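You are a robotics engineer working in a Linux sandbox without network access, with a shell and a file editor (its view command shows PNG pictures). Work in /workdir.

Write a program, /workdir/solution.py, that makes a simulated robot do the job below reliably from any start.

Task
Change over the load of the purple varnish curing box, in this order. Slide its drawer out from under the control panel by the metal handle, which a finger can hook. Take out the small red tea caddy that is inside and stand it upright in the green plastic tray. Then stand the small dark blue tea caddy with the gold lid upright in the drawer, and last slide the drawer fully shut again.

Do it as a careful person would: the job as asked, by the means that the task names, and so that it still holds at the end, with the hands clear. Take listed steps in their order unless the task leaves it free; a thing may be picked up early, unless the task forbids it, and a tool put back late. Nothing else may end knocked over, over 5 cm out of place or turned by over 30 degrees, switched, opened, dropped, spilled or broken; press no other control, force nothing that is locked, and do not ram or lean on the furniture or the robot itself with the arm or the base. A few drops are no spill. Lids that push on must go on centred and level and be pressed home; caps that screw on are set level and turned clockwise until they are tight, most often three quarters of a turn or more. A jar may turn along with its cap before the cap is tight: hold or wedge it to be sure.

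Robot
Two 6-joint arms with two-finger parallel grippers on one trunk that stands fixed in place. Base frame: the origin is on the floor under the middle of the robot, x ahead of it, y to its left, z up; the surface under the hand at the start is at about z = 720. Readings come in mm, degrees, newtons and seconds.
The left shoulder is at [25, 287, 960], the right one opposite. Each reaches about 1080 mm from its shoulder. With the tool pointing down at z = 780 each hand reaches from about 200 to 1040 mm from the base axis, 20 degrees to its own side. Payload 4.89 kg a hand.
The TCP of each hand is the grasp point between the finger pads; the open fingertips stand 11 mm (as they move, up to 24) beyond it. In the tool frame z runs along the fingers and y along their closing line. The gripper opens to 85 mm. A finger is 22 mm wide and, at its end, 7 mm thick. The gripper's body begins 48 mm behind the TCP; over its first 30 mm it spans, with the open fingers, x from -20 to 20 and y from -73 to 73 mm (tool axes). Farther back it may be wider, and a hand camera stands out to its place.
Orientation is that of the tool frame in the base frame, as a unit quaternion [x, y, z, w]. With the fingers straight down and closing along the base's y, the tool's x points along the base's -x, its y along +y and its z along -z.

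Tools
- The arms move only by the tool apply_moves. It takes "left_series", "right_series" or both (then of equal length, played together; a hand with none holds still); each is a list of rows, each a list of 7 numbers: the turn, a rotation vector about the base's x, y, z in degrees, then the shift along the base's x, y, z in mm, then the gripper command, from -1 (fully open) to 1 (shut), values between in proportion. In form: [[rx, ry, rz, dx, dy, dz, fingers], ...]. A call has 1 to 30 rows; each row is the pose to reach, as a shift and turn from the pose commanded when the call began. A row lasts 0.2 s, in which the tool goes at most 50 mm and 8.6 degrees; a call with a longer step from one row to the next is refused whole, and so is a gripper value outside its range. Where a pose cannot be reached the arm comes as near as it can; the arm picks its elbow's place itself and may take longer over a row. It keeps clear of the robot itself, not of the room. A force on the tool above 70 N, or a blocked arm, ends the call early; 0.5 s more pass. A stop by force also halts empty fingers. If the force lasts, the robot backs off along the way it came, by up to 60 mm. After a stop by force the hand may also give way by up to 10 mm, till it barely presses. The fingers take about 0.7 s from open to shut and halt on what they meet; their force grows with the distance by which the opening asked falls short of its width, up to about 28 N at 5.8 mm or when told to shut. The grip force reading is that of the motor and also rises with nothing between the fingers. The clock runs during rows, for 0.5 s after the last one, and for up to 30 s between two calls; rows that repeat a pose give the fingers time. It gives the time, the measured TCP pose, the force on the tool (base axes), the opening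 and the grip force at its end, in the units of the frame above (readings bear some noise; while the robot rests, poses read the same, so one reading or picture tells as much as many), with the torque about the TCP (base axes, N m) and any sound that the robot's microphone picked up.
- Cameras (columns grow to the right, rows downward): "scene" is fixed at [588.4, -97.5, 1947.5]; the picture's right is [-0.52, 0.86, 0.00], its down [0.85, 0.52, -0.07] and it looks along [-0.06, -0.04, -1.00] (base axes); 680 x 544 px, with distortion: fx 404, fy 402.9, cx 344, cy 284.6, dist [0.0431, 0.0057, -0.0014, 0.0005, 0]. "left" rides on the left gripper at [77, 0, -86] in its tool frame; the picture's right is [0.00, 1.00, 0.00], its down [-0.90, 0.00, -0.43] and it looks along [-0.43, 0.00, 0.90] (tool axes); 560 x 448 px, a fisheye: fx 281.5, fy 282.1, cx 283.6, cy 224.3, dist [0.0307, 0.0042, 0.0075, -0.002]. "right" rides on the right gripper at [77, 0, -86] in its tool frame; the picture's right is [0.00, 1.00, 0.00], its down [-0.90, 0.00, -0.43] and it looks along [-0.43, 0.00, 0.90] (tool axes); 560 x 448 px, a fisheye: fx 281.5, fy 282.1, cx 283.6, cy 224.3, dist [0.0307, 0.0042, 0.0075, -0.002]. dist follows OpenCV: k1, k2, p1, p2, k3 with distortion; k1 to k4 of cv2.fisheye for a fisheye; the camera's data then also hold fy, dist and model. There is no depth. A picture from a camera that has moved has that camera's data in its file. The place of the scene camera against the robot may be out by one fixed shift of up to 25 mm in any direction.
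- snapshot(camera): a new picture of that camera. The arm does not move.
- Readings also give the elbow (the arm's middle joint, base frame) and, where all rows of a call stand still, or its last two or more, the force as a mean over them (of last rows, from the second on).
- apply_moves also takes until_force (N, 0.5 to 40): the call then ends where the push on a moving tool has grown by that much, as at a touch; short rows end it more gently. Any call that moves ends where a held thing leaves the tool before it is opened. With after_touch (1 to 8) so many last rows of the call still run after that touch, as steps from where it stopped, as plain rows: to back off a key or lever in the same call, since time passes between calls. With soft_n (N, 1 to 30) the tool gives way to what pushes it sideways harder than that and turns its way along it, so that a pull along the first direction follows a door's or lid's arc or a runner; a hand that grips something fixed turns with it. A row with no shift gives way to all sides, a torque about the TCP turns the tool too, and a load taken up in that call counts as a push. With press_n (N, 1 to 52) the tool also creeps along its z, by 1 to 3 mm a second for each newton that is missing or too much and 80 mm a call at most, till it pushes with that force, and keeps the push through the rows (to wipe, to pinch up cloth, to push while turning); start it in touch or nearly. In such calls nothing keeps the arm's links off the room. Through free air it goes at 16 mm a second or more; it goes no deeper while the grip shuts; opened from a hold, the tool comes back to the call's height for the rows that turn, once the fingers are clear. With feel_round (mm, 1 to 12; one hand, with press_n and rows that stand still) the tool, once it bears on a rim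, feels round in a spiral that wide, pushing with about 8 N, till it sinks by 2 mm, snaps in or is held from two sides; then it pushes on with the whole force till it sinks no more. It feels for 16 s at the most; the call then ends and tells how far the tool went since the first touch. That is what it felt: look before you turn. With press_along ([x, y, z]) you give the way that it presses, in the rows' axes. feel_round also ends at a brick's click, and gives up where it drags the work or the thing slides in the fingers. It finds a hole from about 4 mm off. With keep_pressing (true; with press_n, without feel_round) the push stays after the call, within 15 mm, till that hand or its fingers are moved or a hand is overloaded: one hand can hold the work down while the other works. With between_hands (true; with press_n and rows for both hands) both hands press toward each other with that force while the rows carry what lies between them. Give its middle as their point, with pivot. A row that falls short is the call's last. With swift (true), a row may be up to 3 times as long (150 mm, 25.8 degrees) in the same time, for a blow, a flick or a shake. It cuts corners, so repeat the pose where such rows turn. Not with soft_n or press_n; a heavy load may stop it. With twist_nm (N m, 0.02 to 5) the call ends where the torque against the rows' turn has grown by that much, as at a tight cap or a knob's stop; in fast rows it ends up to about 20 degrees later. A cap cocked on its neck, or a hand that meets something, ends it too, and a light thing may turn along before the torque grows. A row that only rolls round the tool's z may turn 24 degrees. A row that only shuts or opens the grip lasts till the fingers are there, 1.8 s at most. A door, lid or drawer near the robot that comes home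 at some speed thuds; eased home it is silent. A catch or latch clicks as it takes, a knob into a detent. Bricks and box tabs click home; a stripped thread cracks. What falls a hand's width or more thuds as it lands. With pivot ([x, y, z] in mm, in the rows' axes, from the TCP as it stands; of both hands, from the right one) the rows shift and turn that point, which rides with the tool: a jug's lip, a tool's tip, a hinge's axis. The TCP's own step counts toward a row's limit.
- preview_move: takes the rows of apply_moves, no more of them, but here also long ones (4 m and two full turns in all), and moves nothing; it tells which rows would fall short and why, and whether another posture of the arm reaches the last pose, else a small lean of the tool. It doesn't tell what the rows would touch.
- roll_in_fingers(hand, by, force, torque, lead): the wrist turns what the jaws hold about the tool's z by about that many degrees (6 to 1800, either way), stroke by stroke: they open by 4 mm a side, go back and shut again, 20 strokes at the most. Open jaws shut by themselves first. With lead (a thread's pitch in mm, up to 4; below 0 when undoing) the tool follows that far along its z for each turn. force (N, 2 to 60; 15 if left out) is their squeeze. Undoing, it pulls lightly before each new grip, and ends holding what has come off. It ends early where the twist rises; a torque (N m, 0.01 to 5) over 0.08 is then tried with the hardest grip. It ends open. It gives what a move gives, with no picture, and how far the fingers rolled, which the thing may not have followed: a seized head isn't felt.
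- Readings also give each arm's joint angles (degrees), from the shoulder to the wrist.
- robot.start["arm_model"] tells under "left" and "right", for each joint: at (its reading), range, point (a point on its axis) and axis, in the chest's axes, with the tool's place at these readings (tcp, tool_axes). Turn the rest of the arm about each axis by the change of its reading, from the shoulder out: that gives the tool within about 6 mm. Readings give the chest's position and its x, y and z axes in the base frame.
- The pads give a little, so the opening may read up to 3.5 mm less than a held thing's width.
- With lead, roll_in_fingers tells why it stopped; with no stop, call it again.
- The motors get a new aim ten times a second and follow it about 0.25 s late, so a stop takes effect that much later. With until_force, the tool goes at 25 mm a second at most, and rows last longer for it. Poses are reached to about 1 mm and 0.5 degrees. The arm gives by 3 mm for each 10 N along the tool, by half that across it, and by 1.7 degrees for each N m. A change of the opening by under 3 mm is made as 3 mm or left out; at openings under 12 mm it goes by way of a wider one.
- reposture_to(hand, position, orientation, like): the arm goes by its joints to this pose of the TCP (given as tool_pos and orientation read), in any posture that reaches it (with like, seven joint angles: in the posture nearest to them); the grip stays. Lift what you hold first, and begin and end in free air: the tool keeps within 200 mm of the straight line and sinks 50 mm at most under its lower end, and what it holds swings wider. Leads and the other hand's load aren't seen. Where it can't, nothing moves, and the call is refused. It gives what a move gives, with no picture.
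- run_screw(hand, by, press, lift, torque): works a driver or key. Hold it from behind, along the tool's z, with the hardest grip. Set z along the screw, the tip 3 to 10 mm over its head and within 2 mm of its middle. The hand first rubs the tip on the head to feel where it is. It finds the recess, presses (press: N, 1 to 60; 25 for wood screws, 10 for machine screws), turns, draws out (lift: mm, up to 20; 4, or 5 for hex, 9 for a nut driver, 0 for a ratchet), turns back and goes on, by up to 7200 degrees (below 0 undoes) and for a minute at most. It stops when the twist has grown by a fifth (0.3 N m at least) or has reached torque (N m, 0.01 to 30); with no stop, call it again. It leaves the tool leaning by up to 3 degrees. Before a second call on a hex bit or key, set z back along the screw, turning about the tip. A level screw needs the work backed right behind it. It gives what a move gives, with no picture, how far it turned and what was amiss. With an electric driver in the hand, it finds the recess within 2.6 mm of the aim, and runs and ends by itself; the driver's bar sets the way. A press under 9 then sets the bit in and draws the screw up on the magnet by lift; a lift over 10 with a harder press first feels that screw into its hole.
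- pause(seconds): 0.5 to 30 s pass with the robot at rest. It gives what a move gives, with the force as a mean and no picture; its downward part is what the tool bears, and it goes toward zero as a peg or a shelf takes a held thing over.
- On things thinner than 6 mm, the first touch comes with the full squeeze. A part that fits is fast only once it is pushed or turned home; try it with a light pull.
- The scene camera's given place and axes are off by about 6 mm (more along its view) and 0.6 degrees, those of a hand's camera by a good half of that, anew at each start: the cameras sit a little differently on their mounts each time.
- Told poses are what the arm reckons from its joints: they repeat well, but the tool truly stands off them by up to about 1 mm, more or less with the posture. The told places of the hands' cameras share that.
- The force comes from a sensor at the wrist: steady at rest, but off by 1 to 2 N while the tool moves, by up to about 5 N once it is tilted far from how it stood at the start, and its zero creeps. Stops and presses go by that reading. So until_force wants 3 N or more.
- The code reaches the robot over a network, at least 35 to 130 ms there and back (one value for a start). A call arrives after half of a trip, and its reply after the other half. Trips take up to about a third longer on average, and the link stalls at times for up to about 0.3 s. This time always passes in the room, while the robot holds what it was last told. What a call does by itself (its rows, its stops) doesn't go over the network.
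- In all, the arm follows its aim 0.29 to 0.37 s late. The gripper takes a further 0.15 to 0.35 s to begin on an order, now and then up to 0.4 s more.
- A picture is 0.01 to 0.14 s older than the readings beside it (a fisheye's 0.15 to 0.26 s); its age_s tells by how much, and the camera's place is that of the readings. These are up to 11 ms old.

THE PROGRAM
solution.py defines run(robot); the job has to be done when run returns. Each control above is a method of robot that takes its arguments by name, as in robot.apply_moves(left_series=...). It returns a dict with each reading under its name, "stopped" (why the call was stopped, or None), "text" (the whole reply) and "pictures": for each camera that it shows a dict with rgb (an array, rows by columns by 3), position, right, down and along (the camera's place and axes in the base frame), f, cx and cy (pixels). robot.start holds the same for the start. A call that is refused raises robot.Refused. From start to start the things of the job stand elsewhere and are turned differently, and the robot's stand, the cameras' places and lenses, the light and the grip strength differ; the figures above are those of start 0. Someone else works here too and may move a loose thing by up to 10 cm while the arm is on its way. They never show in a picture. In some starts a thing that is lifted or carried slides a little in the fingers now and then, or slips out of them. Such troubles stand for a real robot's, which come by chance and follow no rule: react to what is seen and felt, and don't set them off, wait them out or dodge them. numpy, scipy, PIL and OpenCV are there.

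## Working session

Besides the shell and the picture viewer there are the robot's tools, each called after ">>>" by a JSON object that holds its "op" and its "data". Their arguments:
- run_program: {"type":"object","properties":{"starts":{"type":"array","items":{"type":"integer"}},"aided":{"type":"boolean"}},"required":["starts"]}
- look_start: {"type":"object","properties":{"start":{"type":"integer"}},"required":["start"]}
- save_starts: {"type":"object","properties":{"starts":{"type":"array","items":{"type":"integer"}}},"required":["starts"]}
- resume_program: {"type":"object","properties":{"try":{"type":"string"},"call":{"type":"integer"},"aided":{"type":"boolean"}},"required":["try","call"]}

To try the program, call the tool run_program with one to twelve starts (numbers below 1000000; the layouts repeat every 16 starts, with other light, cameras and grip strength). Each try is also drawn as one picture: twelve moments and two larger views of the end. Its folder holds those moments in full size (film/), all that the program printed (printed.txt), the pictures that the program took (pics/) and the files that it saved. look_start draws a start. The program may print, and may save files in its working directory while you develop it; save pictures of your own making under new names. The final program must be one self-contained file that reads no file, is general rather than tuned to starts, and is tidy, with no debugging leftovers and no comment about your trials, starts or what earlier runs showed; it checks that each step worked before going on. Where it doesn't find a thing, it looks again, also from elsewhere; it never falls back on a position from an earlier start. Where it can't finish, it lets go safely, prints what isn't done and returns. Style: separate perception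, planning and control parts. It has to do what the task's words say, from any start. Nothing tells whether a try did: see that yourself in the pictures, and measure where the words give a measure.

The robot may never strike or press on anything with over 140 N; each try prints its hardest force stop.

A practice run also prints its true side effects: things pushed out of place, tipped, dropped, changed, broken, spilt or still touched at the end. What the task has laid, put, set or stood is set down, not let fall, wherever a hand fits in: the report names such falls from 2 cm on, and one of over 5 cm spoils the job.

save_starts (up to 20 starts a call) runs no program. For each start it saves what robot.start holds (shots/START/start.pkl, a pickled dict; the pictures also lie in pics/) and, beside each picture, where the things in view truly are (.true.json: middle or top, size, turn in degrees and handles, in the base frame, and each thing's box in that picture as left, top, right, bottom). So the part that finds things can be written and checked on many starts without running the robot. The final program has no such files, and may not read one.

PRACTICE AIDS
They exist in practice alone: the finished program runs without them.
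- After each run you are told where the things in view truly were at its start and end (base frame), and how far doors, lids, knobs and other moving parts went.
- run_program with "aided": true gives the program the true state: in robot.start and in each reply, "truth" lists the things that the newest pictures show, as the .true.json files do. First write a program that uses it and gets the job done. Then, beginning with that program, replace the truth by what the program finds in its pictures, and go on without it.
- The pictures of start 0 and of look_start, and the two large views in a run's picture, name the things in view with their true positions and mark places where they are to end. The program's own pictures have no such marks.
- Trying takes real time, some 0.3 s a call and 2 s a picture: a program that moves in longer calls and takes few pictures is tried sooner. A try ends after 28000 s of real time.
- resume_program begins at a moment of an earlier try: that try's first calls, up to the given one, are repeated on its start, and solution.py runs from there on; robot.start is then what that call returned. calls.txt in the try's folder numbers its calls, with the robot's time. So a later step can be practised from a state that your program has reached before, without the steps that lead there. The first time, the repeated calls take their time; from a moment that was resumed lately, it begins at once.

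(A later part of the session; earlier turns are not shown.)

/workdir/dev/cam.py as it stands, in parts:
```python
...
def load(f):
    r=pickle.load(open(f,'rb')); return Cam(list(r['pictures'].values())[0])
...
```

```bash
cd /workdir && cat src/2_perception.py
```

```text
# ======================================================================================
# Perception
# ======================================================================================

# Hue from, hue to, least saturation; after the table has been made white.
COLOURS = {"purple": (238, 285, 0.15), "green": (120, 180, 0.22), "gold": (26, 62, 0.42),
           "red": (335, 15, 0.42), "blue": (205, 240, 0.40), "print": (15, 75, 0.2)}
GOOD_FIT = 0.7


def disc(radius):
    return cv2.getStructuringElement(cv2.MORPH_ELLIPSE, (2 * int(radius) + 1,) * 2)


def morph(mask, operation, radius):
    return cv2.morphologyEx(mask.astype(np.uint8), operation, disc(radius)) > 0


def patches(mask, least_area):
    """The connected patches of a mask as (mask, middle pixel), the largest first."""
    _, labels, stats, middles = cv2.connectedComponentsWithStats(mask.astype(np.uint8))
    areas = stats[:, cv2.CC_STAT_AREA]
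    return [(labels == i, middles[i]) for i in np.argsort(-areas) if i and areas[i] >= least_area]


def colour_masks(rgb):
    image = cv2.GaussianBlur(rgb.astype(np.float32), (0, 0), 0.8)
    high, low = image.max(axis=2), image.min(axis=2)
    pale = (high - low < 0.25 * high) & (high >= np.percentile(high, 55))
    white = np.median(image[pale], axis=0) if pale.any() else np.ones(3, np.float32)
    hue, saturation, value = cv2.split(cv2.cvtColor(image * (white.mean() / white),
                                                    cv2.COLOR_RGB2HSV))
    coloured = saturation * value > 7
    return {name: coloured & (saturation > least) & ((hue - first) % 360 < (last - first) % 360)
            for name, (first, last, least) in COLOURS.items()}


class View:
    """A picture with its camera's geometry, its colour masks and its blind parts."""

    def __init__(self, picture, pose=None, gap=None):
        self.position = np.array(picture["position"], float)
        self.axes = np.array([picture["right"], picture["down"], picture["along"]], float)
        self.focal = np.array([picture["f"], picture.get("fy", picture["f"])], float)
        self.middle = np.array([picture["cx"], picture["cy"]], float)
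        self.lens = np.r_[picture.get("dist", []), np.zeros(5)][:5]
        self.fisheye = picture.get("model") == "fisheye"
        self.masks = colour_masks(picture["rgb"])
        self.blind = morph(picture["rgb"].max(axis=2) < 3, cv2.MORPH_OPEN, 3)
        if pose is not None:
            self.blind |= self._hand_mask(pose, gap)

    def _hand_mask(self, pose, gap):
        mask = np.zeros(self.blind.shape, bool)
        for part in finger_parts(gap):
            mask |= self.drawn(pose[:3] + part @ orientation(pose).T)
        return morph(mask, cv2.MORPH_DILATE, 6)

    def project(self, points):
        x, y, z = ((points - self.position) @ self.axes.T).T
        if self.fisheye:
            radius = np.hypot(x, y) + 1e-9
            angle = np.arctan2(radius, z)
            scale = angle * np.polyval(np.r_[self.lens[3::-1], 1], np.minimum(angle, 1.5) ** 2)
            flat = np.c_[x, y] * (scale / radius)[:, None]
        else:
            k1, k2, p1, p2, k3 = self.lens
            x, y = x / z, y / z
            r2 = np.minimum(x * x + y * y, 1.5)
            scale = 1 + r2 * (k1 + r2 * (k2 + r2 * k3))
            flat = np.c_[x * scale + 2 * p1 * x * y + p2 * (r2 + 2 * x * x),
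                         y * scale + 2 * p2 * x * y + p1 * (r2 + 2 * y * y)]
        return flat * self.focal + self.middle

    def rays(self, pixels):
        flat = ((np.asarray(pixels, float) - self.middle) / self.focal).reshape(-1, 1, 2)
        if self.fisheye:
            flat = cv2.fisheye.undistortPoints(flat, np.eye(3), self.lens[:4])
        else:
            flat = cv2.undistortPoints(flat, np.eye(3), self.lens)
        return unit(np.c_[flat[:, 0], np.ones(len(flat))] @ self.axes)

    def on_level(self, pixels, z):
        """Where the pixels' rays meet a level; far away for rays that do not."""
        rays = self.rays(pixels)
        return self.position + rays * ((z - self.position[2]) / np.minimum(rays[:, 2:], -0.02))

    def scale_at(self, point):
        """Pixels per mm."""
        return self.focal.mean() / np.linalg.norm(point - self.position)

    def outline(self, points):
        """The outline in the picture of the convex solid round some points."""
        rays = unit(points - self.position)
        middle = unit(rays.mean(axis=0))
        flat = rays @ np.array(across(middle)).T / np.maximum(rays @ middle, 1e-3)[:, None]
        ring = rays[cv2.convexHull(flat.astype(np.float32), returnPoints=False)[:, 0]]
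        onward = np.roll(ring, -1, axis=0)
        longest = np.linalg.norm(onward - ring, axis=1).max() * self.focal.mean()
        dense = np.linspace(ring, onward, int(np.clip(longest / 2, 2, 80)), endpoint=False, axis=1)
        return self.project(self.position + dense.reshape(-1, 3))

    def drawn(self, points):
        canvas = np.zeros(self.blind.shape, np.uint8)
        cv2.fillPoly(canvas, [self.outline(points).clip(-1e4, 1e4).round().astype(np.int32)], 1)
        return canvas > 0


class Evidence:
    """Weights for and against a thing in each pixel, to be summed inside its outline."""

    def __init__(self, view, mask, against=1.0, neutral=None):
        weights = np.where(mask, 1.0, -against)
        weights[view.blind if neutral is None else view.blind | neutral] = 0.0
        self.view = view
        self.sums = np.pad(weights, 1).cumsum(axis=1)

    def within(self, points):
        """The sum inside the outline, taken as an integral along it."""
        ring = self.view.outline(points)
        onward = np.roll(ring, -1, axis=0)
        sense = np.sign(np.sum(ring[:, 0] * onward[:, 1] - ring[:, 1] * onward[:, 0]))
        limit = np.array(self.sums.shape[::-1]) - 1.001
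        at = np.clip((ring + onward) / 2 + (0.5, 1.0), 0, limit)
        (col, row), (right, down) = at.astype(int).T, (at % 1).T
        upper = self.sums[row, col] * (1 - right) + self.sums[row, col + 1] * right
        lower = self.sums[row + 1, col] * (1 - right) + self.sums[row + 1, col + 1] * right
        return sense * np.dot(upper * (1 - down) + lower * down, onward[:, 1] - ring[:, 1])


def climb(score, starts, steps):
    """The best (parameters, score) that local searches from some starts reach."""
    def search(start, scale, tolerance):
        simplex = np.vstack([start, start + scale * np.diag(steps)])
        options = dict(initial_simplex=simplex, xatol=tolerance, fatol=np.inf, maxfev=300)
        return minimize(lambda p: -score(p), start, method="Nelder-Mead", options=options)

    rough = min((search(np.array(s, float), 1.0, 1.0) for s in starts), key=lambda r: r.fun)
    fine = search(rough.x, 0.3, 0.05)
    return fine.x, -fine.fun


def fit_frame(evidence, solid, starts):
    """The frame on the table in which a solid's outline best covers the evidence."""
    def frame(p):
        return Frame(np.array([p[0], p[1], TABLE_Z]), p[2])

    best, score = climb(lambda p: evidence.within(frame(p).to_base(solid)), starts, (30, 30, 8))
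    return frame(best), score


def find_box(view, extension=0.0):
    """The box's frame from its purple outline, or None."""
    purple = morph(view.masks["purple"], cv2.MORPH_OPEN, 1)
    found = patches(morph(purple, cv2.MORPH_CLOSE, 8), 1500)
    if not found:
        return None
    patch, pixel = found[0]
    filled = patch.astype(np.uint8)
    cv2.drawContours(filled, cv2.findContours(filled, cv2.RETR_EXTERNAL,
                                              cv2.CHAIN_APPROX_SIMPLE)[0], -1, 1, -1)
    solid = np.vstack([corners(BOX_BODY), corners(BOX_PLINTH),
                       corners(DRAWER_FRONT) - (extension, 0, 0)])
    middle = view.on_level(pixel, TABLE_Z + BOX_BODY[1][2] / 2)[0]
    yaws = bearing(middle) + np.array([-25, 0, 25])
    starts = [(*(middle - depth * heading(yaw))[:2], yaw) for yaw in yaws for depth in (80, 200)]
    box, score = fit_frame(Evidence(view, filled > 0, 0.7), solid, starts)
    facing = abs(wrap(box.yaw - bearing(box.origin))) < 45
    return box if facing and score > 0.7 * (filled & ~view.blind).sum() else None


def find_bar(view, drawer):
    """The frame of the drawer from its handle bar, a pale rod before purple, or None."""
    purple = morph(view.masks["purple"], cv2.MORPH_OPEN, 1)
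    z = drawer.origin[2] + BAR_HEIGHT
    width = 2 * BAR_RADIUS * view.scale_at(np.r_[drawer.origin[:2], z])
    holes = morph(purple, cv2.MORPH_CLOSE, 2 * width) & ~purple & ~view.masks["gold"]
    rods = morph(holes & ~view.blind, cv2.MORPH_OPEN, width / 4)
    starts = []
    for _, pixel in patches(rods, 2 * width ** 2):
        middle = view.on_level(pixel, z)[0]
        if np.linalg.norm((middle - drawer.origin)[:2]) < 70:
            starts.append(middle[:2])
    if not starts:
        return None

    def bar(p):
        return cylinder(np.r_[p, z], heading(drawer.yaw + 90), BAR_RADIUS,
                        (-BAR_HALF_LENGTH, BAR_HALF_LENGTH), 12)

    evidence = Evidence(view, holes)
    best, score = climb(lambda p: evidence.within(bar(p)), starts, (4, 6))
    if score < GOOD_FIT * view.drawn(bar(best)).sum():
        return None
    return Frame(np.r_[best, drawer.origin[2]], drawer.yaw)


def find_tray(view, near=None):
    """The tray's frame from its green outline, and how much of it is seen; or None."""
    green = morph(morph(view.masks["green"], cv2.MORPH_OPEN, 1), cv2.MORPH_CLOSE, 3)
    rows, cols = np.nonzero(green)
    if len(rows) < 800:
        return None
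    points = view.on_level(np.c_[cols, rows], TABLE_Z + TRAY_HEIGHT / 2)
    focus, reach = (np.array([500.0, 0.0]), 600) if near is None else (near.origin[:2], 330)
    close = np.linalg.norm(points[:, :2] - focus, axis=1) < reach
    green[rows[~close], cols[~close]] = False
    if close.sum() < 800:
        return None
    middle = np.median(points[close, :2], axis=0)
    starts = [(*middle, yaw) for yaw in range(0, 180, 30)]
    if near is not None:
        starts.append((*near.origin[:2], near.yaw))
    solid = np.vstack([corners(((*-TRAY_HALF, TRAY_HEIGHT - 4), (*TRAY_HALF, TRAY_HEIGHT))),
                       corners(((*(8 - TRAY_HALF), 0), (*(TRAY_HALF - 8), 0)))])
    tray, _ = fit_frame(Evidence(view, green, 0.3), solid, starts)
    drawn = view.drawn(tray.to_base(solid)) & ~view.blind
    if (drawn & green).sum() < 0.85 * (green & ~view.blind).sum():
        return None
    return tray, (drawn & green).sum() / max(1, drawn.sum())


def fit_caddy(view, patch, colour, centre, floor):
    """The way of standing or lying that best explains a patch of lid and body."""
    lid = patch & morph(view.masks["gold"], cv2.MORPH_OPEN, 2.2 * view.scale_at(centre))
    as_lid, as_body = Evidence(view, lid), Evidence(view, patch & ~lid)
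    seam = CADDY_HEIGHT - LID_HEIGHT

    def score(caddy):
        whole = caddy.points()
        near, far, part = ((as_lid, as_body, caddy.points(start=seam))
                           if np.dot(view.position - caddy.centre, caddy.axis) > 0
                           else (as_body, as_lid, caddy.points(end=seam)))
        return far.within(whole) + near.within(part) - far.within(part)

    def on_end(sense):
        return lambda p: Caddy(np.r_[p, floor + CADDY_HEIGHT / 2], sense * UP)

    def on_side(p):
        return Caddy(np.r_[p[:2], floor + CADDY_RADIUS], heading(p[2]))

    turned = max(((*centre[:2], yaw) for yaw in range(0, 360, 30)), key=lambda p: score(on_side(p)))
    fits = []
    for model, start in ((on_end(1), centre[:2]), (on_end(-1), centre[:2]), (on_side, turned)):
        best, value = climb(lambda p: score(model(p)), [start], (5, 5, 12)[:len(start)])
        fits.append((value, model(best)))
    value, caddy = max(fits, key=lambda fit: fit[0])
    drawn = view.drawn(caddy.points())
    painted = (drawn & view.masks[colour]).sum()
    return replace(caddy, fit=value / max(drawn.sum(), patch.sum()),
                   colour_seen=painted > max(0.08 * drawn.sum(), 20))


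def find_caddies(view, colour, bench):
    """All that looks like the caddy of this colour, the best fit first."""
    other = view.masks["blue" if colour == "red" else "red"]
    core = morph(view.masks["gold"] | view.masks[colour], cv2.MORPH_OPEN, 1)
    joined = morph(core | (view.masks["print"] & morph(core, cv2.MORPH_DILATE, 2)),
                   cv2.MORPH_CLOSE, 3)
    found = []
    for patch, pixel in patches(joined & ~view.blind, 40):
        floor = bench.floor_under(view.on_level(pixel, TABLE_Z + DRAWER_FLOOR + CADDY_RADIUS)[0])
        centre = view.on_level(pixel, floor + CADDY_RADIUS)[0]
        size = patch.sum() / (np.pi * (CADDY_RADIUS * view.scale_at(centre)) ** 2)
        if not (0.4 < size < 2.2 and centre[0] > 150 and np.linalg.norm(centre[:2]) < 1400):
            continue
        caddy = fit_caddy(view, patch, colour, centre, floor)
        drawn = view.drawn(caddy.points())
        rival = (drawn & other).sum() > max((drawn & view.masks[colour]).sum(), 0.03 * drawn.sum())
        if caddy.fit > 0.3 and not rival:
            found.append(caddy)
    return sorted(found, key=lambda caddy: -caddy.fit)
```

```bash
cd /workdir && for f in dev/tp.py dev/tv.py dev/tf.py dev/kin.py dev/lib.py; do echo "#### $f"; cat $f; done
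```

```text
#### dev/tp.py
import sys,time,pickle,json
exec(open('/workdir/src/1_models.py').read()+open('/workdir/src/2_perception.py').read())
np.set_printoptions(precision=1,suppress=True,linewidth=200)
def mkview(r,c):
    if c=='scene': return View(r['pictures'][c])
    if c+'_tool_pos' not in r:
        p=r['pictures'][c]; M=np.array([p['right'],p['down'],p['along']]).T@np.array([[0,1,0],[-.9023,0,-.4309],[-.4309,0,.9023]])
        return View(p,pose_of(p['position']-M@np.array([77,0,-86.]),Rotation.from_matrix(M).as_quat()),85)
    return View(r['pictures'][c],pose_of(r[c+'_tool_pos'],r[c+'_orientation']),r[c+'_finger_gap'])
def tr(i):
    T=[]
    for c in ['scene','left','right']: T+=json.load(open(f'/workdir/shots/{i}/pics/000_{c}.true.json'))['things']
    h=[t for t in T if t['name']=='varnish curing box drawer'][0]['handles'][0]
    tray=[t for t in T if t['name']=='pass tray'][0]
    blue=[t for t in T if t['name']=='small tea caddy' and t['centre'][2]<750][0]['centre']
    return np.array(h),tray,np.array(blue)
if __name__=='__main__':
  for i in [int(a) for a in sys.argv[1:]] or range(16):
    s=pickle.load(open(f'/workdir/shots/{i}/start.pkl','rb')); h,tray,blue=tr(i)
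    for c in ['scene','left','right']:
        t0=time.time(); v=mkview(s,c); b=find_box(v); t1=time.time(); t=find_tray(v); t2=time.time(); cs=find_caddies(v,'blue',Bench()); t3=time.time()
        print(i,c[:2],'box',b and ((b.origin-h)[:2],round(b.yaw,1)),'tray',t and ((t[0].origin-tray['top'])[:2],round((t[0].yaw-tray['yaw']+90)%180-90,1),round(t[1],2)),'blue',[((k.centre-blue),k.axis[2],round(k.fit,2),bool(k.colour_seen)) for k in cs],'%.1f %.1f %.1f'%(t1-t0,t2-t1,t3-t2))
#### dev/tv.py
exec(open('/workdir/dev/tp.py').read().split("if __name__")[0])
def tile(r,c,p,colour,bench,half=45,S=170):
    v=mkview(r,c); rgb=r['pictures'][c]['rgb']
    u=v.project(np.array([p],float))[0]; h=half*v.scale_at(np.array(p,float)); k=S/(2*h)
    M=np.array([[k,0,S/2-k*u[0]],[0,k,S/2-k*u[1]]])
    a=cv2.warpAffine(rgb,M,(S,S),flags=cv2.INTER_CUBIC)
    m=np.zeros_like(rgb)+60
    for n,col in [('print',(150,150,100)),('purple',(120,0,160)),('green',(0,160,0)),('gold',(255,200,0)),('blue',(0,0,255)),('red',(255,0,0))]:
        if n in v.masks: m[v.masks[n]]=col
    m[v.blind]//=2
    b=cv2.warpAffine(m,M,(S,S),flags=cv2.INTER_NEAREST)
    for kk in find_caddies(v,colour,bench):
        if np.linalg.norm(kk.centre-p)<60:
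            for pts in (kk.points(),kk.points(start=27)):
                o=v.outline(pts)*k+M[:,2]
                cv2.polylines(b,[o.round().astype(np.int32)],True,(255,255,255))
            cv2.putText(a,'%.2f %d %d'%(kk.fit,kk.axis[2],kk.colour_seen),(2,14),0,.45,(255,0,0))
            cv2.putText(a,str((kk.centre-p)[:2]),(2,S-4),0,.45,(255,0,0))
    return np.hstack([a,b])
def sheet(ts,n=4,f='dev/v.png'):
    while len(ts)%n: ts.append(ts[0]*0)
    cv2.imwrite(f,np.vstack([np.hstack(ts[i:i+n]) for i in range(0,len(ts),n)])[:,:,::-1])
if __name__=='__main__':
    ts=[]
    for i in [1,2,3,9,10,13,14,15]:
        s=pickle.load(open(f'/workdir/shots/{i}/start.pkl','rb')); h,tray,blue=tr(i)
        ts+=[tile(s,'scene',blue,'blue',Bench(),60),tile(s,'right',blue,'blue',Bench(),60)]
    L=lambda f: pickle.load(open('/workdir/runs/'+f+'.pkl','rb'))
    for n in 'ab': ts.append(tile(L(f'004_start6/{n}_right'),'right',[803,-496,738],'blue',Bench()))
    for n in 'def': ts.append(tile(L(f'004_start6/{n}_right'),'right',[613,-446,744],'blue',Bench()))
    ts.append(tile(L(f'004_start6/d_scene'),'scene',[613,-446,744],'blue',Bench()))
    B=Bench(Frame(np.array([939.,50,720]),0),200.)
    for n in 'lm': ts.append(tile(L(f'003_start6/{n}_left'),'left',[933,-22,770],'red',B))
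    sheet(ts)
#### dev/tf.py
exec(open('/workdir/dev/tp.py').read().split("if __name__")[0])
ts=[]
for i,c in [(0,'right'),(3,'left'),(6,'right'),(9,'left'),(13,'left'),(15,'right')]:
    s=pickle.load(open(f'/workdir/shots/{i}/start.pkl','rb')); v=mkview(s,c); pose=pose_of(s[c+'_tool_pos'],s[c+'_orientation'])
    row=[]
    for side,x0 in ((-1,115),(1,355)):
        k=4; a=cv2.resize(s['pictures'][c]['rgb'][250:380,x0:x0+100],None,fx=k,fy=k,interpolation=cv2.INTER_CUBIC)
        for blk in [((-11,side*42.55,-26),(11,side*42.55,11)),((11,side*42.55,-26),(11,side*49.55,11))]:
            o=(v.outline(pose[:3]+corners(blk)@orientation(pose).T)-(x0,250)+.5)*k-.5
            cv2.polylines(a,[o.round().astype(np.int32)],True,(255,0,0))
        row.append(a)
    ts.append(np.hstack(row))
cv2.imwrite('dev/v.png',np.vstack([np.hstack(ts[i:i+2]) for i in (0,2,4)])[:,:,::-1])
#### dev/kin.py
import numpy as np, pickle
from scipy.spatial.transform import Rotation as Rot
from scipy.optimize import least_squares
S=pickle.load(open('/workdir/shots/0/start.pkl','rb'))
CH=np.array([0,0,960.])
def fk(side,q,pts=False):
    m=S['arm_model'][side]
    R=np.eye(3); t=np.zeros(3); P=[]
    for j in range(7):
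        a=np.array(m['axis'][j]); p=np.array(m['point'][j])
        P.append(R@p+t+CH)
        if np.linalg.norm(a)<.5: continue
        Rj=Rot.from_rotvec(a/np.linalg.norm(a)*np.radians(q[j]-m['at'][j])).as_matrix()
        t=R@(p-Rj@p)+t; R=R@Rj
    out=(R@np.array(m['tcp'])+t+CH, R@np.array(m['tool_axes']).T)
    return out+(np.array(P),) if pts else out
def ik(side,p,R,q0=None):
    m=S['arm_model'][side]
    q0=np.array(m['at'] if q0 is None else q0,float)
    idx=[0,1,3,4,5,6]
    lo=np.array(m['range'])[idx,0]; hi=np.array(m['range'])[idx,1]
    def f(x):
        q=q0.copy(); q[idx]=x
        a,B=fk(side,q)
        return np.r_[a-p, 300*Rot.from_matrix(B@R.T).as_rotvec()]
    r=least_squares(f,np.clip(q0[idx],lo+1e-3,hi-1e-3),bounds=(lo,hi))
    q=q0.copy(); q[idx]=r.x
    return q,np.linalg.norm(r.fun)
DOWN=np.diag([-1.,1,-1])
def ori(tilt,head=0,roll=0):
    return Rot.from_euler('z',head,degrees=True).as_matrix()@Rot.from_euler('y',-tilt,degrees=True).as_matrix()@DOWN@Rot.from_euler('z',roll,degrees=True).as_matrix()
if __name__=='__main__':
    np.set_printoptions(precision=1,suppress=True)
    print(ori(30)[:,2])
    for side in ['left','right']:
        for p in [(1005,50,778),(1005,0,778),(985,-75,775),(985,125,775),(1008,-504,740),(1100,-600,740),(303,-77,745)]:
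            for tilt in [0,10,20,30,45]:
                q,e=ik(side,np.array(p,float),ori(tilt))
                print(side,p,tilt,q,round(e,1))
#### dev/lib.py
import numpy as np, pickle, cv2
from scipy.spatial.transform import Rotation as Rot
np.set_printoptions(precision=1,suppress=True,linewidth=200)
DOWN=np.diag([-1.,1,-1])
def ori(tilt,head=0,roll=0):
    return Rot.from_euler('z',head,degrees=True).as_matrix()@Rot.from_euler('y',-tilt,degrees=True).as_matrix()@DOWN@Rot.from_euler('z',roll,degrees=True).as_matrix()
class Arm:
    def __init__(s,robot,side):
        s.r=robot; s.side=side; s.last=robot.start; s.sync(robot.start); s.g=1-2*min(85,robot.start[side+'_finger_gap'])/85
    def sync(s,r):
        s.p=np.array(r[s.side+'_tool_pos']); s.R=Rot.from_quat(r[s.side+'_orientation']).as_matrix()
    def go(s,p=None,R=None,gap=None,step=40,rstep=7,hold=0,**kw):
        p=s.p if p is None else np.array(p,float); R=s.R if R is None else R
        if gap is not None: s.g=1-2*gap/85
        d=p-s.p; w=Rot.from_matrix(R@s.R.T).as_rotvec(degrees=True)
        n=int(max(1,np.ceil(np.linalg.norm(d)/step),np.ceil(np.linalg.norm(w)/rstep)))
        rows=[[*(w*k/n),*(d*k/n),s.g] for k in range(1,n+1)]
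        rows+=[rows[-1]]*hold
        rows=[[float(v) for v in r] for r in rows]
        r=s.r.apply_moves(**{s.side+'_series':rows},**kw)
        s.last=r
        if r['stopped']: s.sync(r)
        else: s.p,s.R=p,R
        print(s.side,'goal',p,'at',r[s.side+'_tool_pos'],'F',r[s.side+'_contact_force'],'gap',r[s.side+'_finger_gap'],r[s.side+'_grasp_force'],'stop',r['stopped'],'t',r['clock'],'pics',list(r.get('pictures',{})))
        return r
N=[0]
def snap(robot,cam,tag):
    r=robot.snapshot(camera=cam)
    pickle.dump(r,open(f'{tag}_{cam}.pkl','wb'))
    return r
def truth(r,name):
    return [t for t in r['truth'] if t['name']==name]
```

```bash
cd /workdir && python3 -c "
import pickle,pprint
s=pickle.load(open('shots/0/start.pkl','rb'))
print(s.keys())
pprint.pprint(s['arm_model'],width=200)
print({k:(v if k!='rgb' else v.shape) for k,v in s['pictures']['left'].items()})
"; cat shots/0/pics/000_scene.true.json | python3 -c "
import json,sys
d=json.load(sys.stdin)
print([k for k in d])
for t in d['things']: print(t)
"; cat dev/e2.py dev/e3.py; cat runs/003_start6/printed.txt | cut -c1-220
```

```text
dict_keys(['stopped', 'text', 'clock', 'left_tool_pos', 'left_orientation', 'left_contact_force', 'left_ft_torque', 'left_finger_gap', 'left_grasp_force', 'left_joint angles', 'left_elbow', 'right_tool_pos', 'right_orientation', 'right_contact_force', 'right_ft_torque', 'right_finger_gap', 'right_grasp_force', 'right_joint angles', 'right_elbow', 'chest position', 'chest axes', 'pictures', 'arm_model'])
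{'left': {'at': [14.7, 7.93, 0.0, 100.96, 108.98, 90.0, 14.71],
          'axis': [[0.0, 0.0, -1.0], [0.2538, 0.9673, 0.0], [0.0, 0.0, 0.0], [0.2538, 0.9673, 0.0], [-0.2538, -0.9673, 0.0], [0.9673, -0.2538, 0.0015], [-0.0015, 0.0003, 1.0]],
          'point': [[60.0, 420.0, 0.0], [25.0, 286.5, 0.0], [25.0, 286.5, 0.0], [114.9, 398.3, 420.9], [473.7, 304.2, 294.0], [441.5, 181.4, 294.0], [538.3, 156.0, 194.2]],
          'range': [[-170.0, 170.0], [-95.0, 112.0], [0.0, 0.0], [2.0, 164.0], [-66.0, 273.0], [-170.0, 170.0], [-175.0, 175.0]],
          'slides': [False, False, False, False, False, False, False],
          'tcp': [538.5, 155.9, 52.1],
          'tool_axes': [[-1.0, -0.0001, -0.0015], [-0.0001, 1.0, -0.0003], [0.0015, -0.0003, -1.0]]},
 'right': {'at': [-8.08, 6.77, 0.0, 94.19, 101.02, 90.17, -8.1],
           'axis': [[0.0, 0.0, 1.0], [0.1406, 0.9901, 0.0], [0.0, 0.0, 0.0], [0.1406, 0.9901, 0.0], [-0.1406, -0.9901, 0.0], [-0.9901, 0.1406, -0.0011], [0.0007, -0.0031, -1.0]],
           'point': [[60.0, -420.0, 0.0], [79.4, -283.4, 0.0], [79.4, -283.4, 0.0], [110.6, -420.1, 422.0], [491.6, -474.2, 347.5], [509.4, -348.5, 347.5], [608.5, -362.8, 247.6]],
           'range': [[-170.0, 170.0], [-95.0, 112.0], [0.0, 0.0], [2.0, 164.0], [-66.0, 273.0], [-170.0, 170.0], [-175.0, 175.0]],
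           'slides': [False, False, False, False, False, False, False],
           'tcp': [608.6, -363.3, 105.6],
           'tool_axes': [[-1.0, -0.0004, -0.0007], [-0.0004, 1.0, -0.0031], [0.0007, -0.0031, -1.0]]}}
{'position': array([ 461.7,  155.9, 1098.2]), 'right': array([-0.e+00,  1.e+00,  5.e-04]), 'down': array([ 9.023e-01, -2.000e-04,  4.309e-01]), 'along': array([ 4.309e-01,  3.000e-04, -9.023e-01]), 'f': 281.5, 'cx': 283.6, 'cy': 224.3, 'fy': 282.1, 'dist': array([ 0.0307,  0.0042,  0.0075, -0.002 ]), 'model': 'fisheye', 'age_s': 0.225, 'rgb': (448, 560, 3)}
['time_s', 'things']
{'name': 'varnish curing box drawer', 'centre': [1110.0, 50.0, 775.0], 'handles': [[989.0, 50.0, 788.0]], 'moves': 'slides', 'axis': [-1.0, 0.0, 0.0], 'now': 0.0, 'shut_open': [0.0, 200.0], 'box': [260, 441, 365, 519]}
{'name': 'pass tray', 'top': [328.0, 11.0, 724.0], 'size': [294.0, 214.0], 'yaw': -86.0}
{'name': 'small tea caddy', 'centre': [948.0, -352.0, 738.0], 'size': [48.0, 48.0, 36.0], 'yaw': 148.0, 'tilt': 0, 'foot_top_z': [720.0, 756.0], 'box': [201, 364, 222, 382]}
{'name': 'empty bobbin', 'centre': [620.0, 135.0, 733.0], 'size': [72.0, 72.0, 26.0], 'yaw': -172.0, 'tilt': 0, 'foot_top_z': [720.0, 746.0], 'box': [399, 348, 425, 374]}
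{'name': 'empty bobbin', 'centre': [620.0, 220.0, 733.0], 'size': [72.0, 72.0, 26.0], 'yaw': -24.0, 'tilt': 0, 'foot_top_z': [720.0, 746.0], 'box': [424, 363, 451, 390]}
{'name': 'empty bobbin', 'centre': [620.0, 50.0, 733.0], 'size': [72.0, 72.0, 26.0], 'yaw': 97.0, 'tilt': 0, 'foot_top_z': [720.0, 746.0], 'box': [374, 334, 400, 359]}
{'name': 'foam pad', 'centre': [620.0, 330.0, 728.0], 'corners': [[679.0, 291.0, 729.0], [679.0, 369.0, 729.0], [561.0, 369.0, 729.0], [561.0, 291.0, 729.0]], 'top_z': 736.0, 'box': [448, 376, 492, 421]}
{'name': 'passed tray', 'centre': [328.0, 11.0, 755.0], 'size': [300.0, 220.0, 70.0], 'yaw': -86.0, 'tilt': 0, 'foot_top_z': [720.0, 790.0], 'box': [364, 195, 494, 311]}
{'name': 'reject tray', 'centre': [400.0, 430.0, 755.0], 'size': [200.0, 240.0, 70.0], 'yaw': -92.0, 'tilt': 0, 'foot_top_z': [720.0, 790.0], 'box': [522, 298, 603, 408]}
def run(robot):
    L=Arm(robot,'left'); Rr=Arm(robot,'right')
    h=np.array(truth(robot.start,'varnish curing box drawer')[0]['handles'][0])
    L.go([700,100,900],ori(0))
    Rr.go([700,-330,1000],ori(30,45))
    Rr.go([700,-150,1000],ori(60,90)); snap(robot,'right','a')
    L.go(None,ori(0,0,90)); snap(robot,'right','b')
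    L.go(gap=62,hold=4); snap(robot,'right','c')
    L.go(gap=48,hold=4); snap(robot,'right','d')
    L.go(gap=28,hold=4); snap(robot,'right','e')
    L.go(gap=0,hold=4); snap(robot,'right','f')
    L.go(None,ori(0,0,180),gap=85); snap(robot,'right','g')
    L.go(None,ori(0,0,90))
    Rr.go([h[0]-80,-230,860],ori(50,85))
    R=ori(45,0,90)
    L.go(h-70*R[:,2],R,gap=30); snap(robot,'left','h')
    L.go(h,step=10,until_force=8); snap(robot,'left','i'); snap(robot,'right','i')
    L.go(gap=0,hold=5); snap(robot,'right','j')
    for k in range(1,11):
        r=L.go(h+[-21*k,0,0],step=7)
        print(r['text'].split('\n')[-3:], robot.snapshot(camera='right')['truth'][0].get('now') if k in (1,5,9,10) else '')
    snap(robot,'right','k'); snap(robot,'scene','k')
    L.go(h+[-200,0,0],step=7)
    L.go(gap=30,hold=4)
    L.go(L.p-80*R[:,2])
    L.go(h+[-200,0,200],ori(10,0,90),gap=85)
    L.go(h+[-160,0,170],ori(0,0,0)); snap(robot,'left','l'); snap(robot,'right','l')
    L.go(h+[-100,0,150],ori(20,0,90))
    L.go(h+[-100,0,150],ori(20,0,180)); snap(robot,'left','m'); snap(robot,'right','m');  snap(robot,'scene','m')
def run(robot):
    L=Arm(robot,'left'); Rr=Arm(robot,'right')
    Rr.go([700,-420,950],ori(25,40)); Rr.go([700,-450,950],ori(0))
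    L.go([830,50,930],ori(10,0,90)); L.go([830,50,900],ori(0),gap=0)
    def touch(p0,d,dist):
        L.go([p0[0],p0[1],880]); L.go(p0,step=20)
        r=L.go(np.array(p0)+np.array(d)*dist,step=3,until_force=4)
        print('TOUCH',r[L.side+'_tool_pos'],r[L.side+'_contact_force'],r['stopped'])
        r=robot.apply_moves(left_series=[[0,0,0,*(-10.*np.array(d)),1]]); print('  back10',r['left_tool_pos']); L.sync(r)
        L.go([L.p[0],L.p[1],880])
        return r
    touch([780,130,875],[0,0,-1],30)
    touch([850,197,865],[0,0,-1],30)
    touch([850,50,790],[0,0,-1],30)
    touch([850,165,830],[0,1,0],30)
    touch([815,100,850],[-1,0,0],30)
    touch([815,100,825],[-1,0,0],30)
    for rows in ([[0,0,0,200,0,0,1]],[[0,0,0,-640,-50,0,1]],[[0,0,170,0,0,0,1]],[[0,0,-170,0,0,0,1]]):
        r=robot.preview_move(left_series=rows); print({k:v for k,v in r.items() if k!='truth'})
    L.go([600,250,950],ori(0),gap=85)
    c=np.array([803,-496,750.])
    Rr.go(c+[0,0,100]); snap(robot,'right','a')
    Rr.go(c+[0,0,100],ori(45)); snap(robot,'right','b')
    Rr.go(c+[0,0,0],step=20)
    r=Rr.go(gap=0); print(r['text'])
    Rr.go(c+[0,0,60],step=20); snap(robot,'right','c')
    Rr.go([600,-450,850],ori(0,0,60)); 
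    Rr.go([600,-450,850],ori(45,0,180)); 
    r=Rr.go([600,-450,730],step=5,until_force=4); print(r['text'])
    Rr.go(gap=85,hold=3); Rr.go(Rr.p+[0,0,100]); snap(robot,'right','d'); snap(robot,'scene','d')
    Rr.go([600,-450,850],ori(0,0,90)); snap(robot,'right','e')
    Rr.go([600,-450,850],ori(0,0,0)); r=snap(robot,'right','f'); print(r['truth'])
left goal [700. 100. 900.] at [699.8, 100.3, 899.5] F [-0.3, -0.4, 0.5] gap 85.2 0.0 stop None t 2.1 pics []
right goal [ 700. -330. 1000.] at [699.6, -329.9, 1000.1] F [-0.4, 1.1, 0.6] gap 85.2 0.2 stop None t 4.4 pics []
right goal [ 700. -150. 1000.] at [699.8, -150.0, 1000.4] F [1.4, 0.2, 0.6] gap 85.2 0.0 stop None t 6.8 pics []
left goal [700. 100. 900.] at [699.8, 100.3, 899.8] F [-0.3, -0.1, 0.0] gap 85.2 0.0 stop None t 10.2 pics []
left goal [700. 100. 900.] at [699.8, 100.3, 899.8] F [0.0, -0.4, 0.1] gap 62.4 0.0 stop None t 12.3 pics []
left goal [700. 100. 900.] at [699.8, 100.3, 899.8] F [0.5, -0.1, 0.2] gap 48.4 0.1 stop None t 14.5 pics []
left goal [700. 100. 900.] at [699.8, 100.3, 899.8] F [0.0, 0.0, -0.5] gap 28.3 0.0 stop None t 16.7 pics []
left goal [700. 100. 900.] at [699.8, 100.2, 899.8] F [0.0, -0.2, 0.0] gap 0.0 27.9 stop None t 19.1 pics []
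left goal [700. 100. 900.] at [699.9, 100.3, 899.9] F [-0.2, 0.1, 0.3] gap 85.2 0.0 stop None t 22.4 pics []
left goal [700. 100. 900.] at [700.0, 100.3, 900.0] F [-0.1, -0.1, 0.1] gap 85.2 0.1 stop None t 25.8 pics []
right goal [ 859. -230.  860.] at [858.8, -230.1, 860.0] F [0.6, 0.9, 0.1] gap 85.2 0.2 stop None t 27.7 pics []
left goal [889.5  50.  837.5] at [888.8, 50.3, 836.8] F [-0.8, 0.9, 0.9] gap 30.0 0.0 stop None t 30.0 pics []
left goal [939.  50. 788.] at [938.4, 50.4, 788.0] F [-0.6, 0.8, 0.9] gap 30.0 0.1 stop None t 33.5 pics []
left goal [939.  50. 788.] at [938.5, 50.3, 788.5] F [1.0, 0.1, 1.9] gap 11.6 37.7 stop None t 36.0 pics []
left goal [918.  50. 788.] at [920.1, 50.4, 788.5] F [6.7, 0.1, 1.9] gap 11.6 38.0 stop None t 37.4 pics []
["left joints allow a turn about the tool's z of: [90.0, -250.0]", 'chest position: [0.2, -0.2, 960.1]', 'chest axes: [[1.0, 0.0, -0.0001], [0.0, 1.0, 0.0], [0.0001, 0.0, 1.0]]'] 18.8
left goal [897.  50. 788.] at [899.2, 50.4, 788.6] F [6.7, 0.7, 1.9] gap 11.6 37.9 stop None t 38.8 pics []
["left joints allow a turn about the tool's z of: [90.0, -250.0]", 'chest position: [0.2, -0.2, 960.1]', 'chest axes: [[1.0, 0.0, -0.0001], [0.0, 1.0, 0.0], [0.0001, 0.0, 1.0]]'] 
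left goal [876.  50. 788.] at [878.3, 50.3, 788.4] F [6.8, -0.8, 2.8] gap 11.6 37.9 stop None t 40.1 pics []
["left joints allow a turn about the tool's z of: [100.0, -250.0]", 'chest position: [0.2, -0.2, 960.1]', 'chest axes: [[1.0, 0.0, -0.0001], [0.0, 1.0, 0.0], [0.0001, 0.0, 1.0]]'] 
left goal [855.  50. 788.] at [857.2, 50.2, 788.5] F [6.6, 0.7, 2.7] gap 11.6 37.2 stop None t 41.4 pics []
["left joints allow a turn about the tool's z of: [100.0, -250.0]", 'chest position: [0.2, -0.2, 960.1]', 'chest axes: [[1.0, 0.0, -0.0001], [0.0, 1.0, 0.0], [0.0001, 0.0, 1.0]]'] 
left goal [834.  50. 788.] at [836.4, 50.5, 788.4] F [6.4, 0.5, 2.6] gap 11.6 37.6 stop None t 42.7 pics []
["left joints allow a turn about the tool's z of: [100.0, -250.0]", 'chest position: [0.2, -0.2, 960.1]', 'chest axes: [[1.0, 0.0, -0.0001], [0.0, 1.0, 0.0], [0.0001, 0.0, 1.0]]'] 102.6
left goal [813.  50. 788.] at [815.5, 50.3, 788.5] F [6.7, -0.3, 2.2] gap 11.6 37.4 stop None t 44.0 pics []
["left joints allow a turn about the tool's z of: [100.0, -250.0]", 'chest position: [0.2, -0.2, 960.1]', 'chest axes: [[1.0, 0.0, -0.0001], [0.0, 1.0, 0.0], [0.0001, 0.0, 1.0]]'] 
left goal [792.  50. 788.] at [793.7, 50.2, 788.7] F [6.5, 0.2, 3.4] gap 11.6 38.1 stop None t 45.4 pics []
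["left joints allow a turn about the tool's z of: [100.0, -250.0]", 'chest position: [0.2, -0.2, 960.1]', 'chest axes: [[1.0, 0.0, -0.0001], [0.0, 1.0, 0.0], [0.0001, 0.0, 1.0]]'] 
left goal [771.  50. 788.] at [772.9, 50.4, 788.5] F [6.7, 0.3, 2.8] gap 11.6 37.5 stop None t 46.7 pics []
["left joints allow a turn about the tool's z of: [100.0, -240.0]", 'chest position: [0.2, -0.2, 960.1]', 'chest axes: [[1.0, 0.0, -0.0001], [0.0, 1.0, 0.0], [0.0001, 0.0, 1.0]]'] 
left goal [750.  50. 788.] at [752.3, 50.4, 788.4] F [6.6, 0.1, 3.2] gap 11.6 38.2 stop None t 48.0 pics []
["left joints allow a turn about the tool's z of: [100.0, -240.0]", 'chest position: [0.2, -0.2, 960.1]', 'chest axes: [[1.0, 0.0, -0.0001], [0.0, 1.0, 0.0], [0.0001, 0.0, 1.0]]'] 186.4
left goal [729.  50. 788.] at [738.6, 50.4, 788.7] F [30.4, -3.1, 1.8] gap 11.6 37.7 stop None t 49.3 pics []
["left joints allow a turn about the tool's z of: [100.0, -240.0]", 'chest position: [0.7, -0.1, 959.9]', 'chest axes: [[1.0, 0.0, -0.0007], [0.0, 1.0, 0.0001], [0.0007, -0.0001, 1.0]]'] 200.0
left goal [739.  50. 788.] at [738.6, 50.4, 788.7] F [0.2, 1.6, 3.6] gap 11.6 37.7 stop None t 50.6 pics []
left goal [739.  50. 788.] at [738.6, 50.4, 787.9] F [0.0, 1.2, 1.0] gap 30.0 0.1 stop None t 52.8 pics []
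left goal [682.4  50.  844.6] at [682.0, 50.1, 844.4] F [-0.3, 0.7, 0.7] gap 30.0 0.0 stop None t 54.0 pics []
left goal [739.  50. 988.] at [738.9, 49.9, 988.2] F [-0.2, 0.1, -0.2] gap 85.2 0.1 stop None t 55.9 pics []
left goal [779.  50. 958.] at [779.0, 50.3, 957.7] F [0.0, 0.3, 0.2] gap 85.2 0.1 stop None t 59.2 pics []
left goal [839.  50. 938.] at [839.2, 50.4, 938.0] F [0.0, 0.4, 0.1] gap 85.2 0.1 stop None t 62.9 pics []
left goal [839.  50. 938.] at [839.0, 50.2, 938.1] F [-0.4, 0.5, 0.0] gap 85.2 0.0 stop None t 66.2 pics []
```

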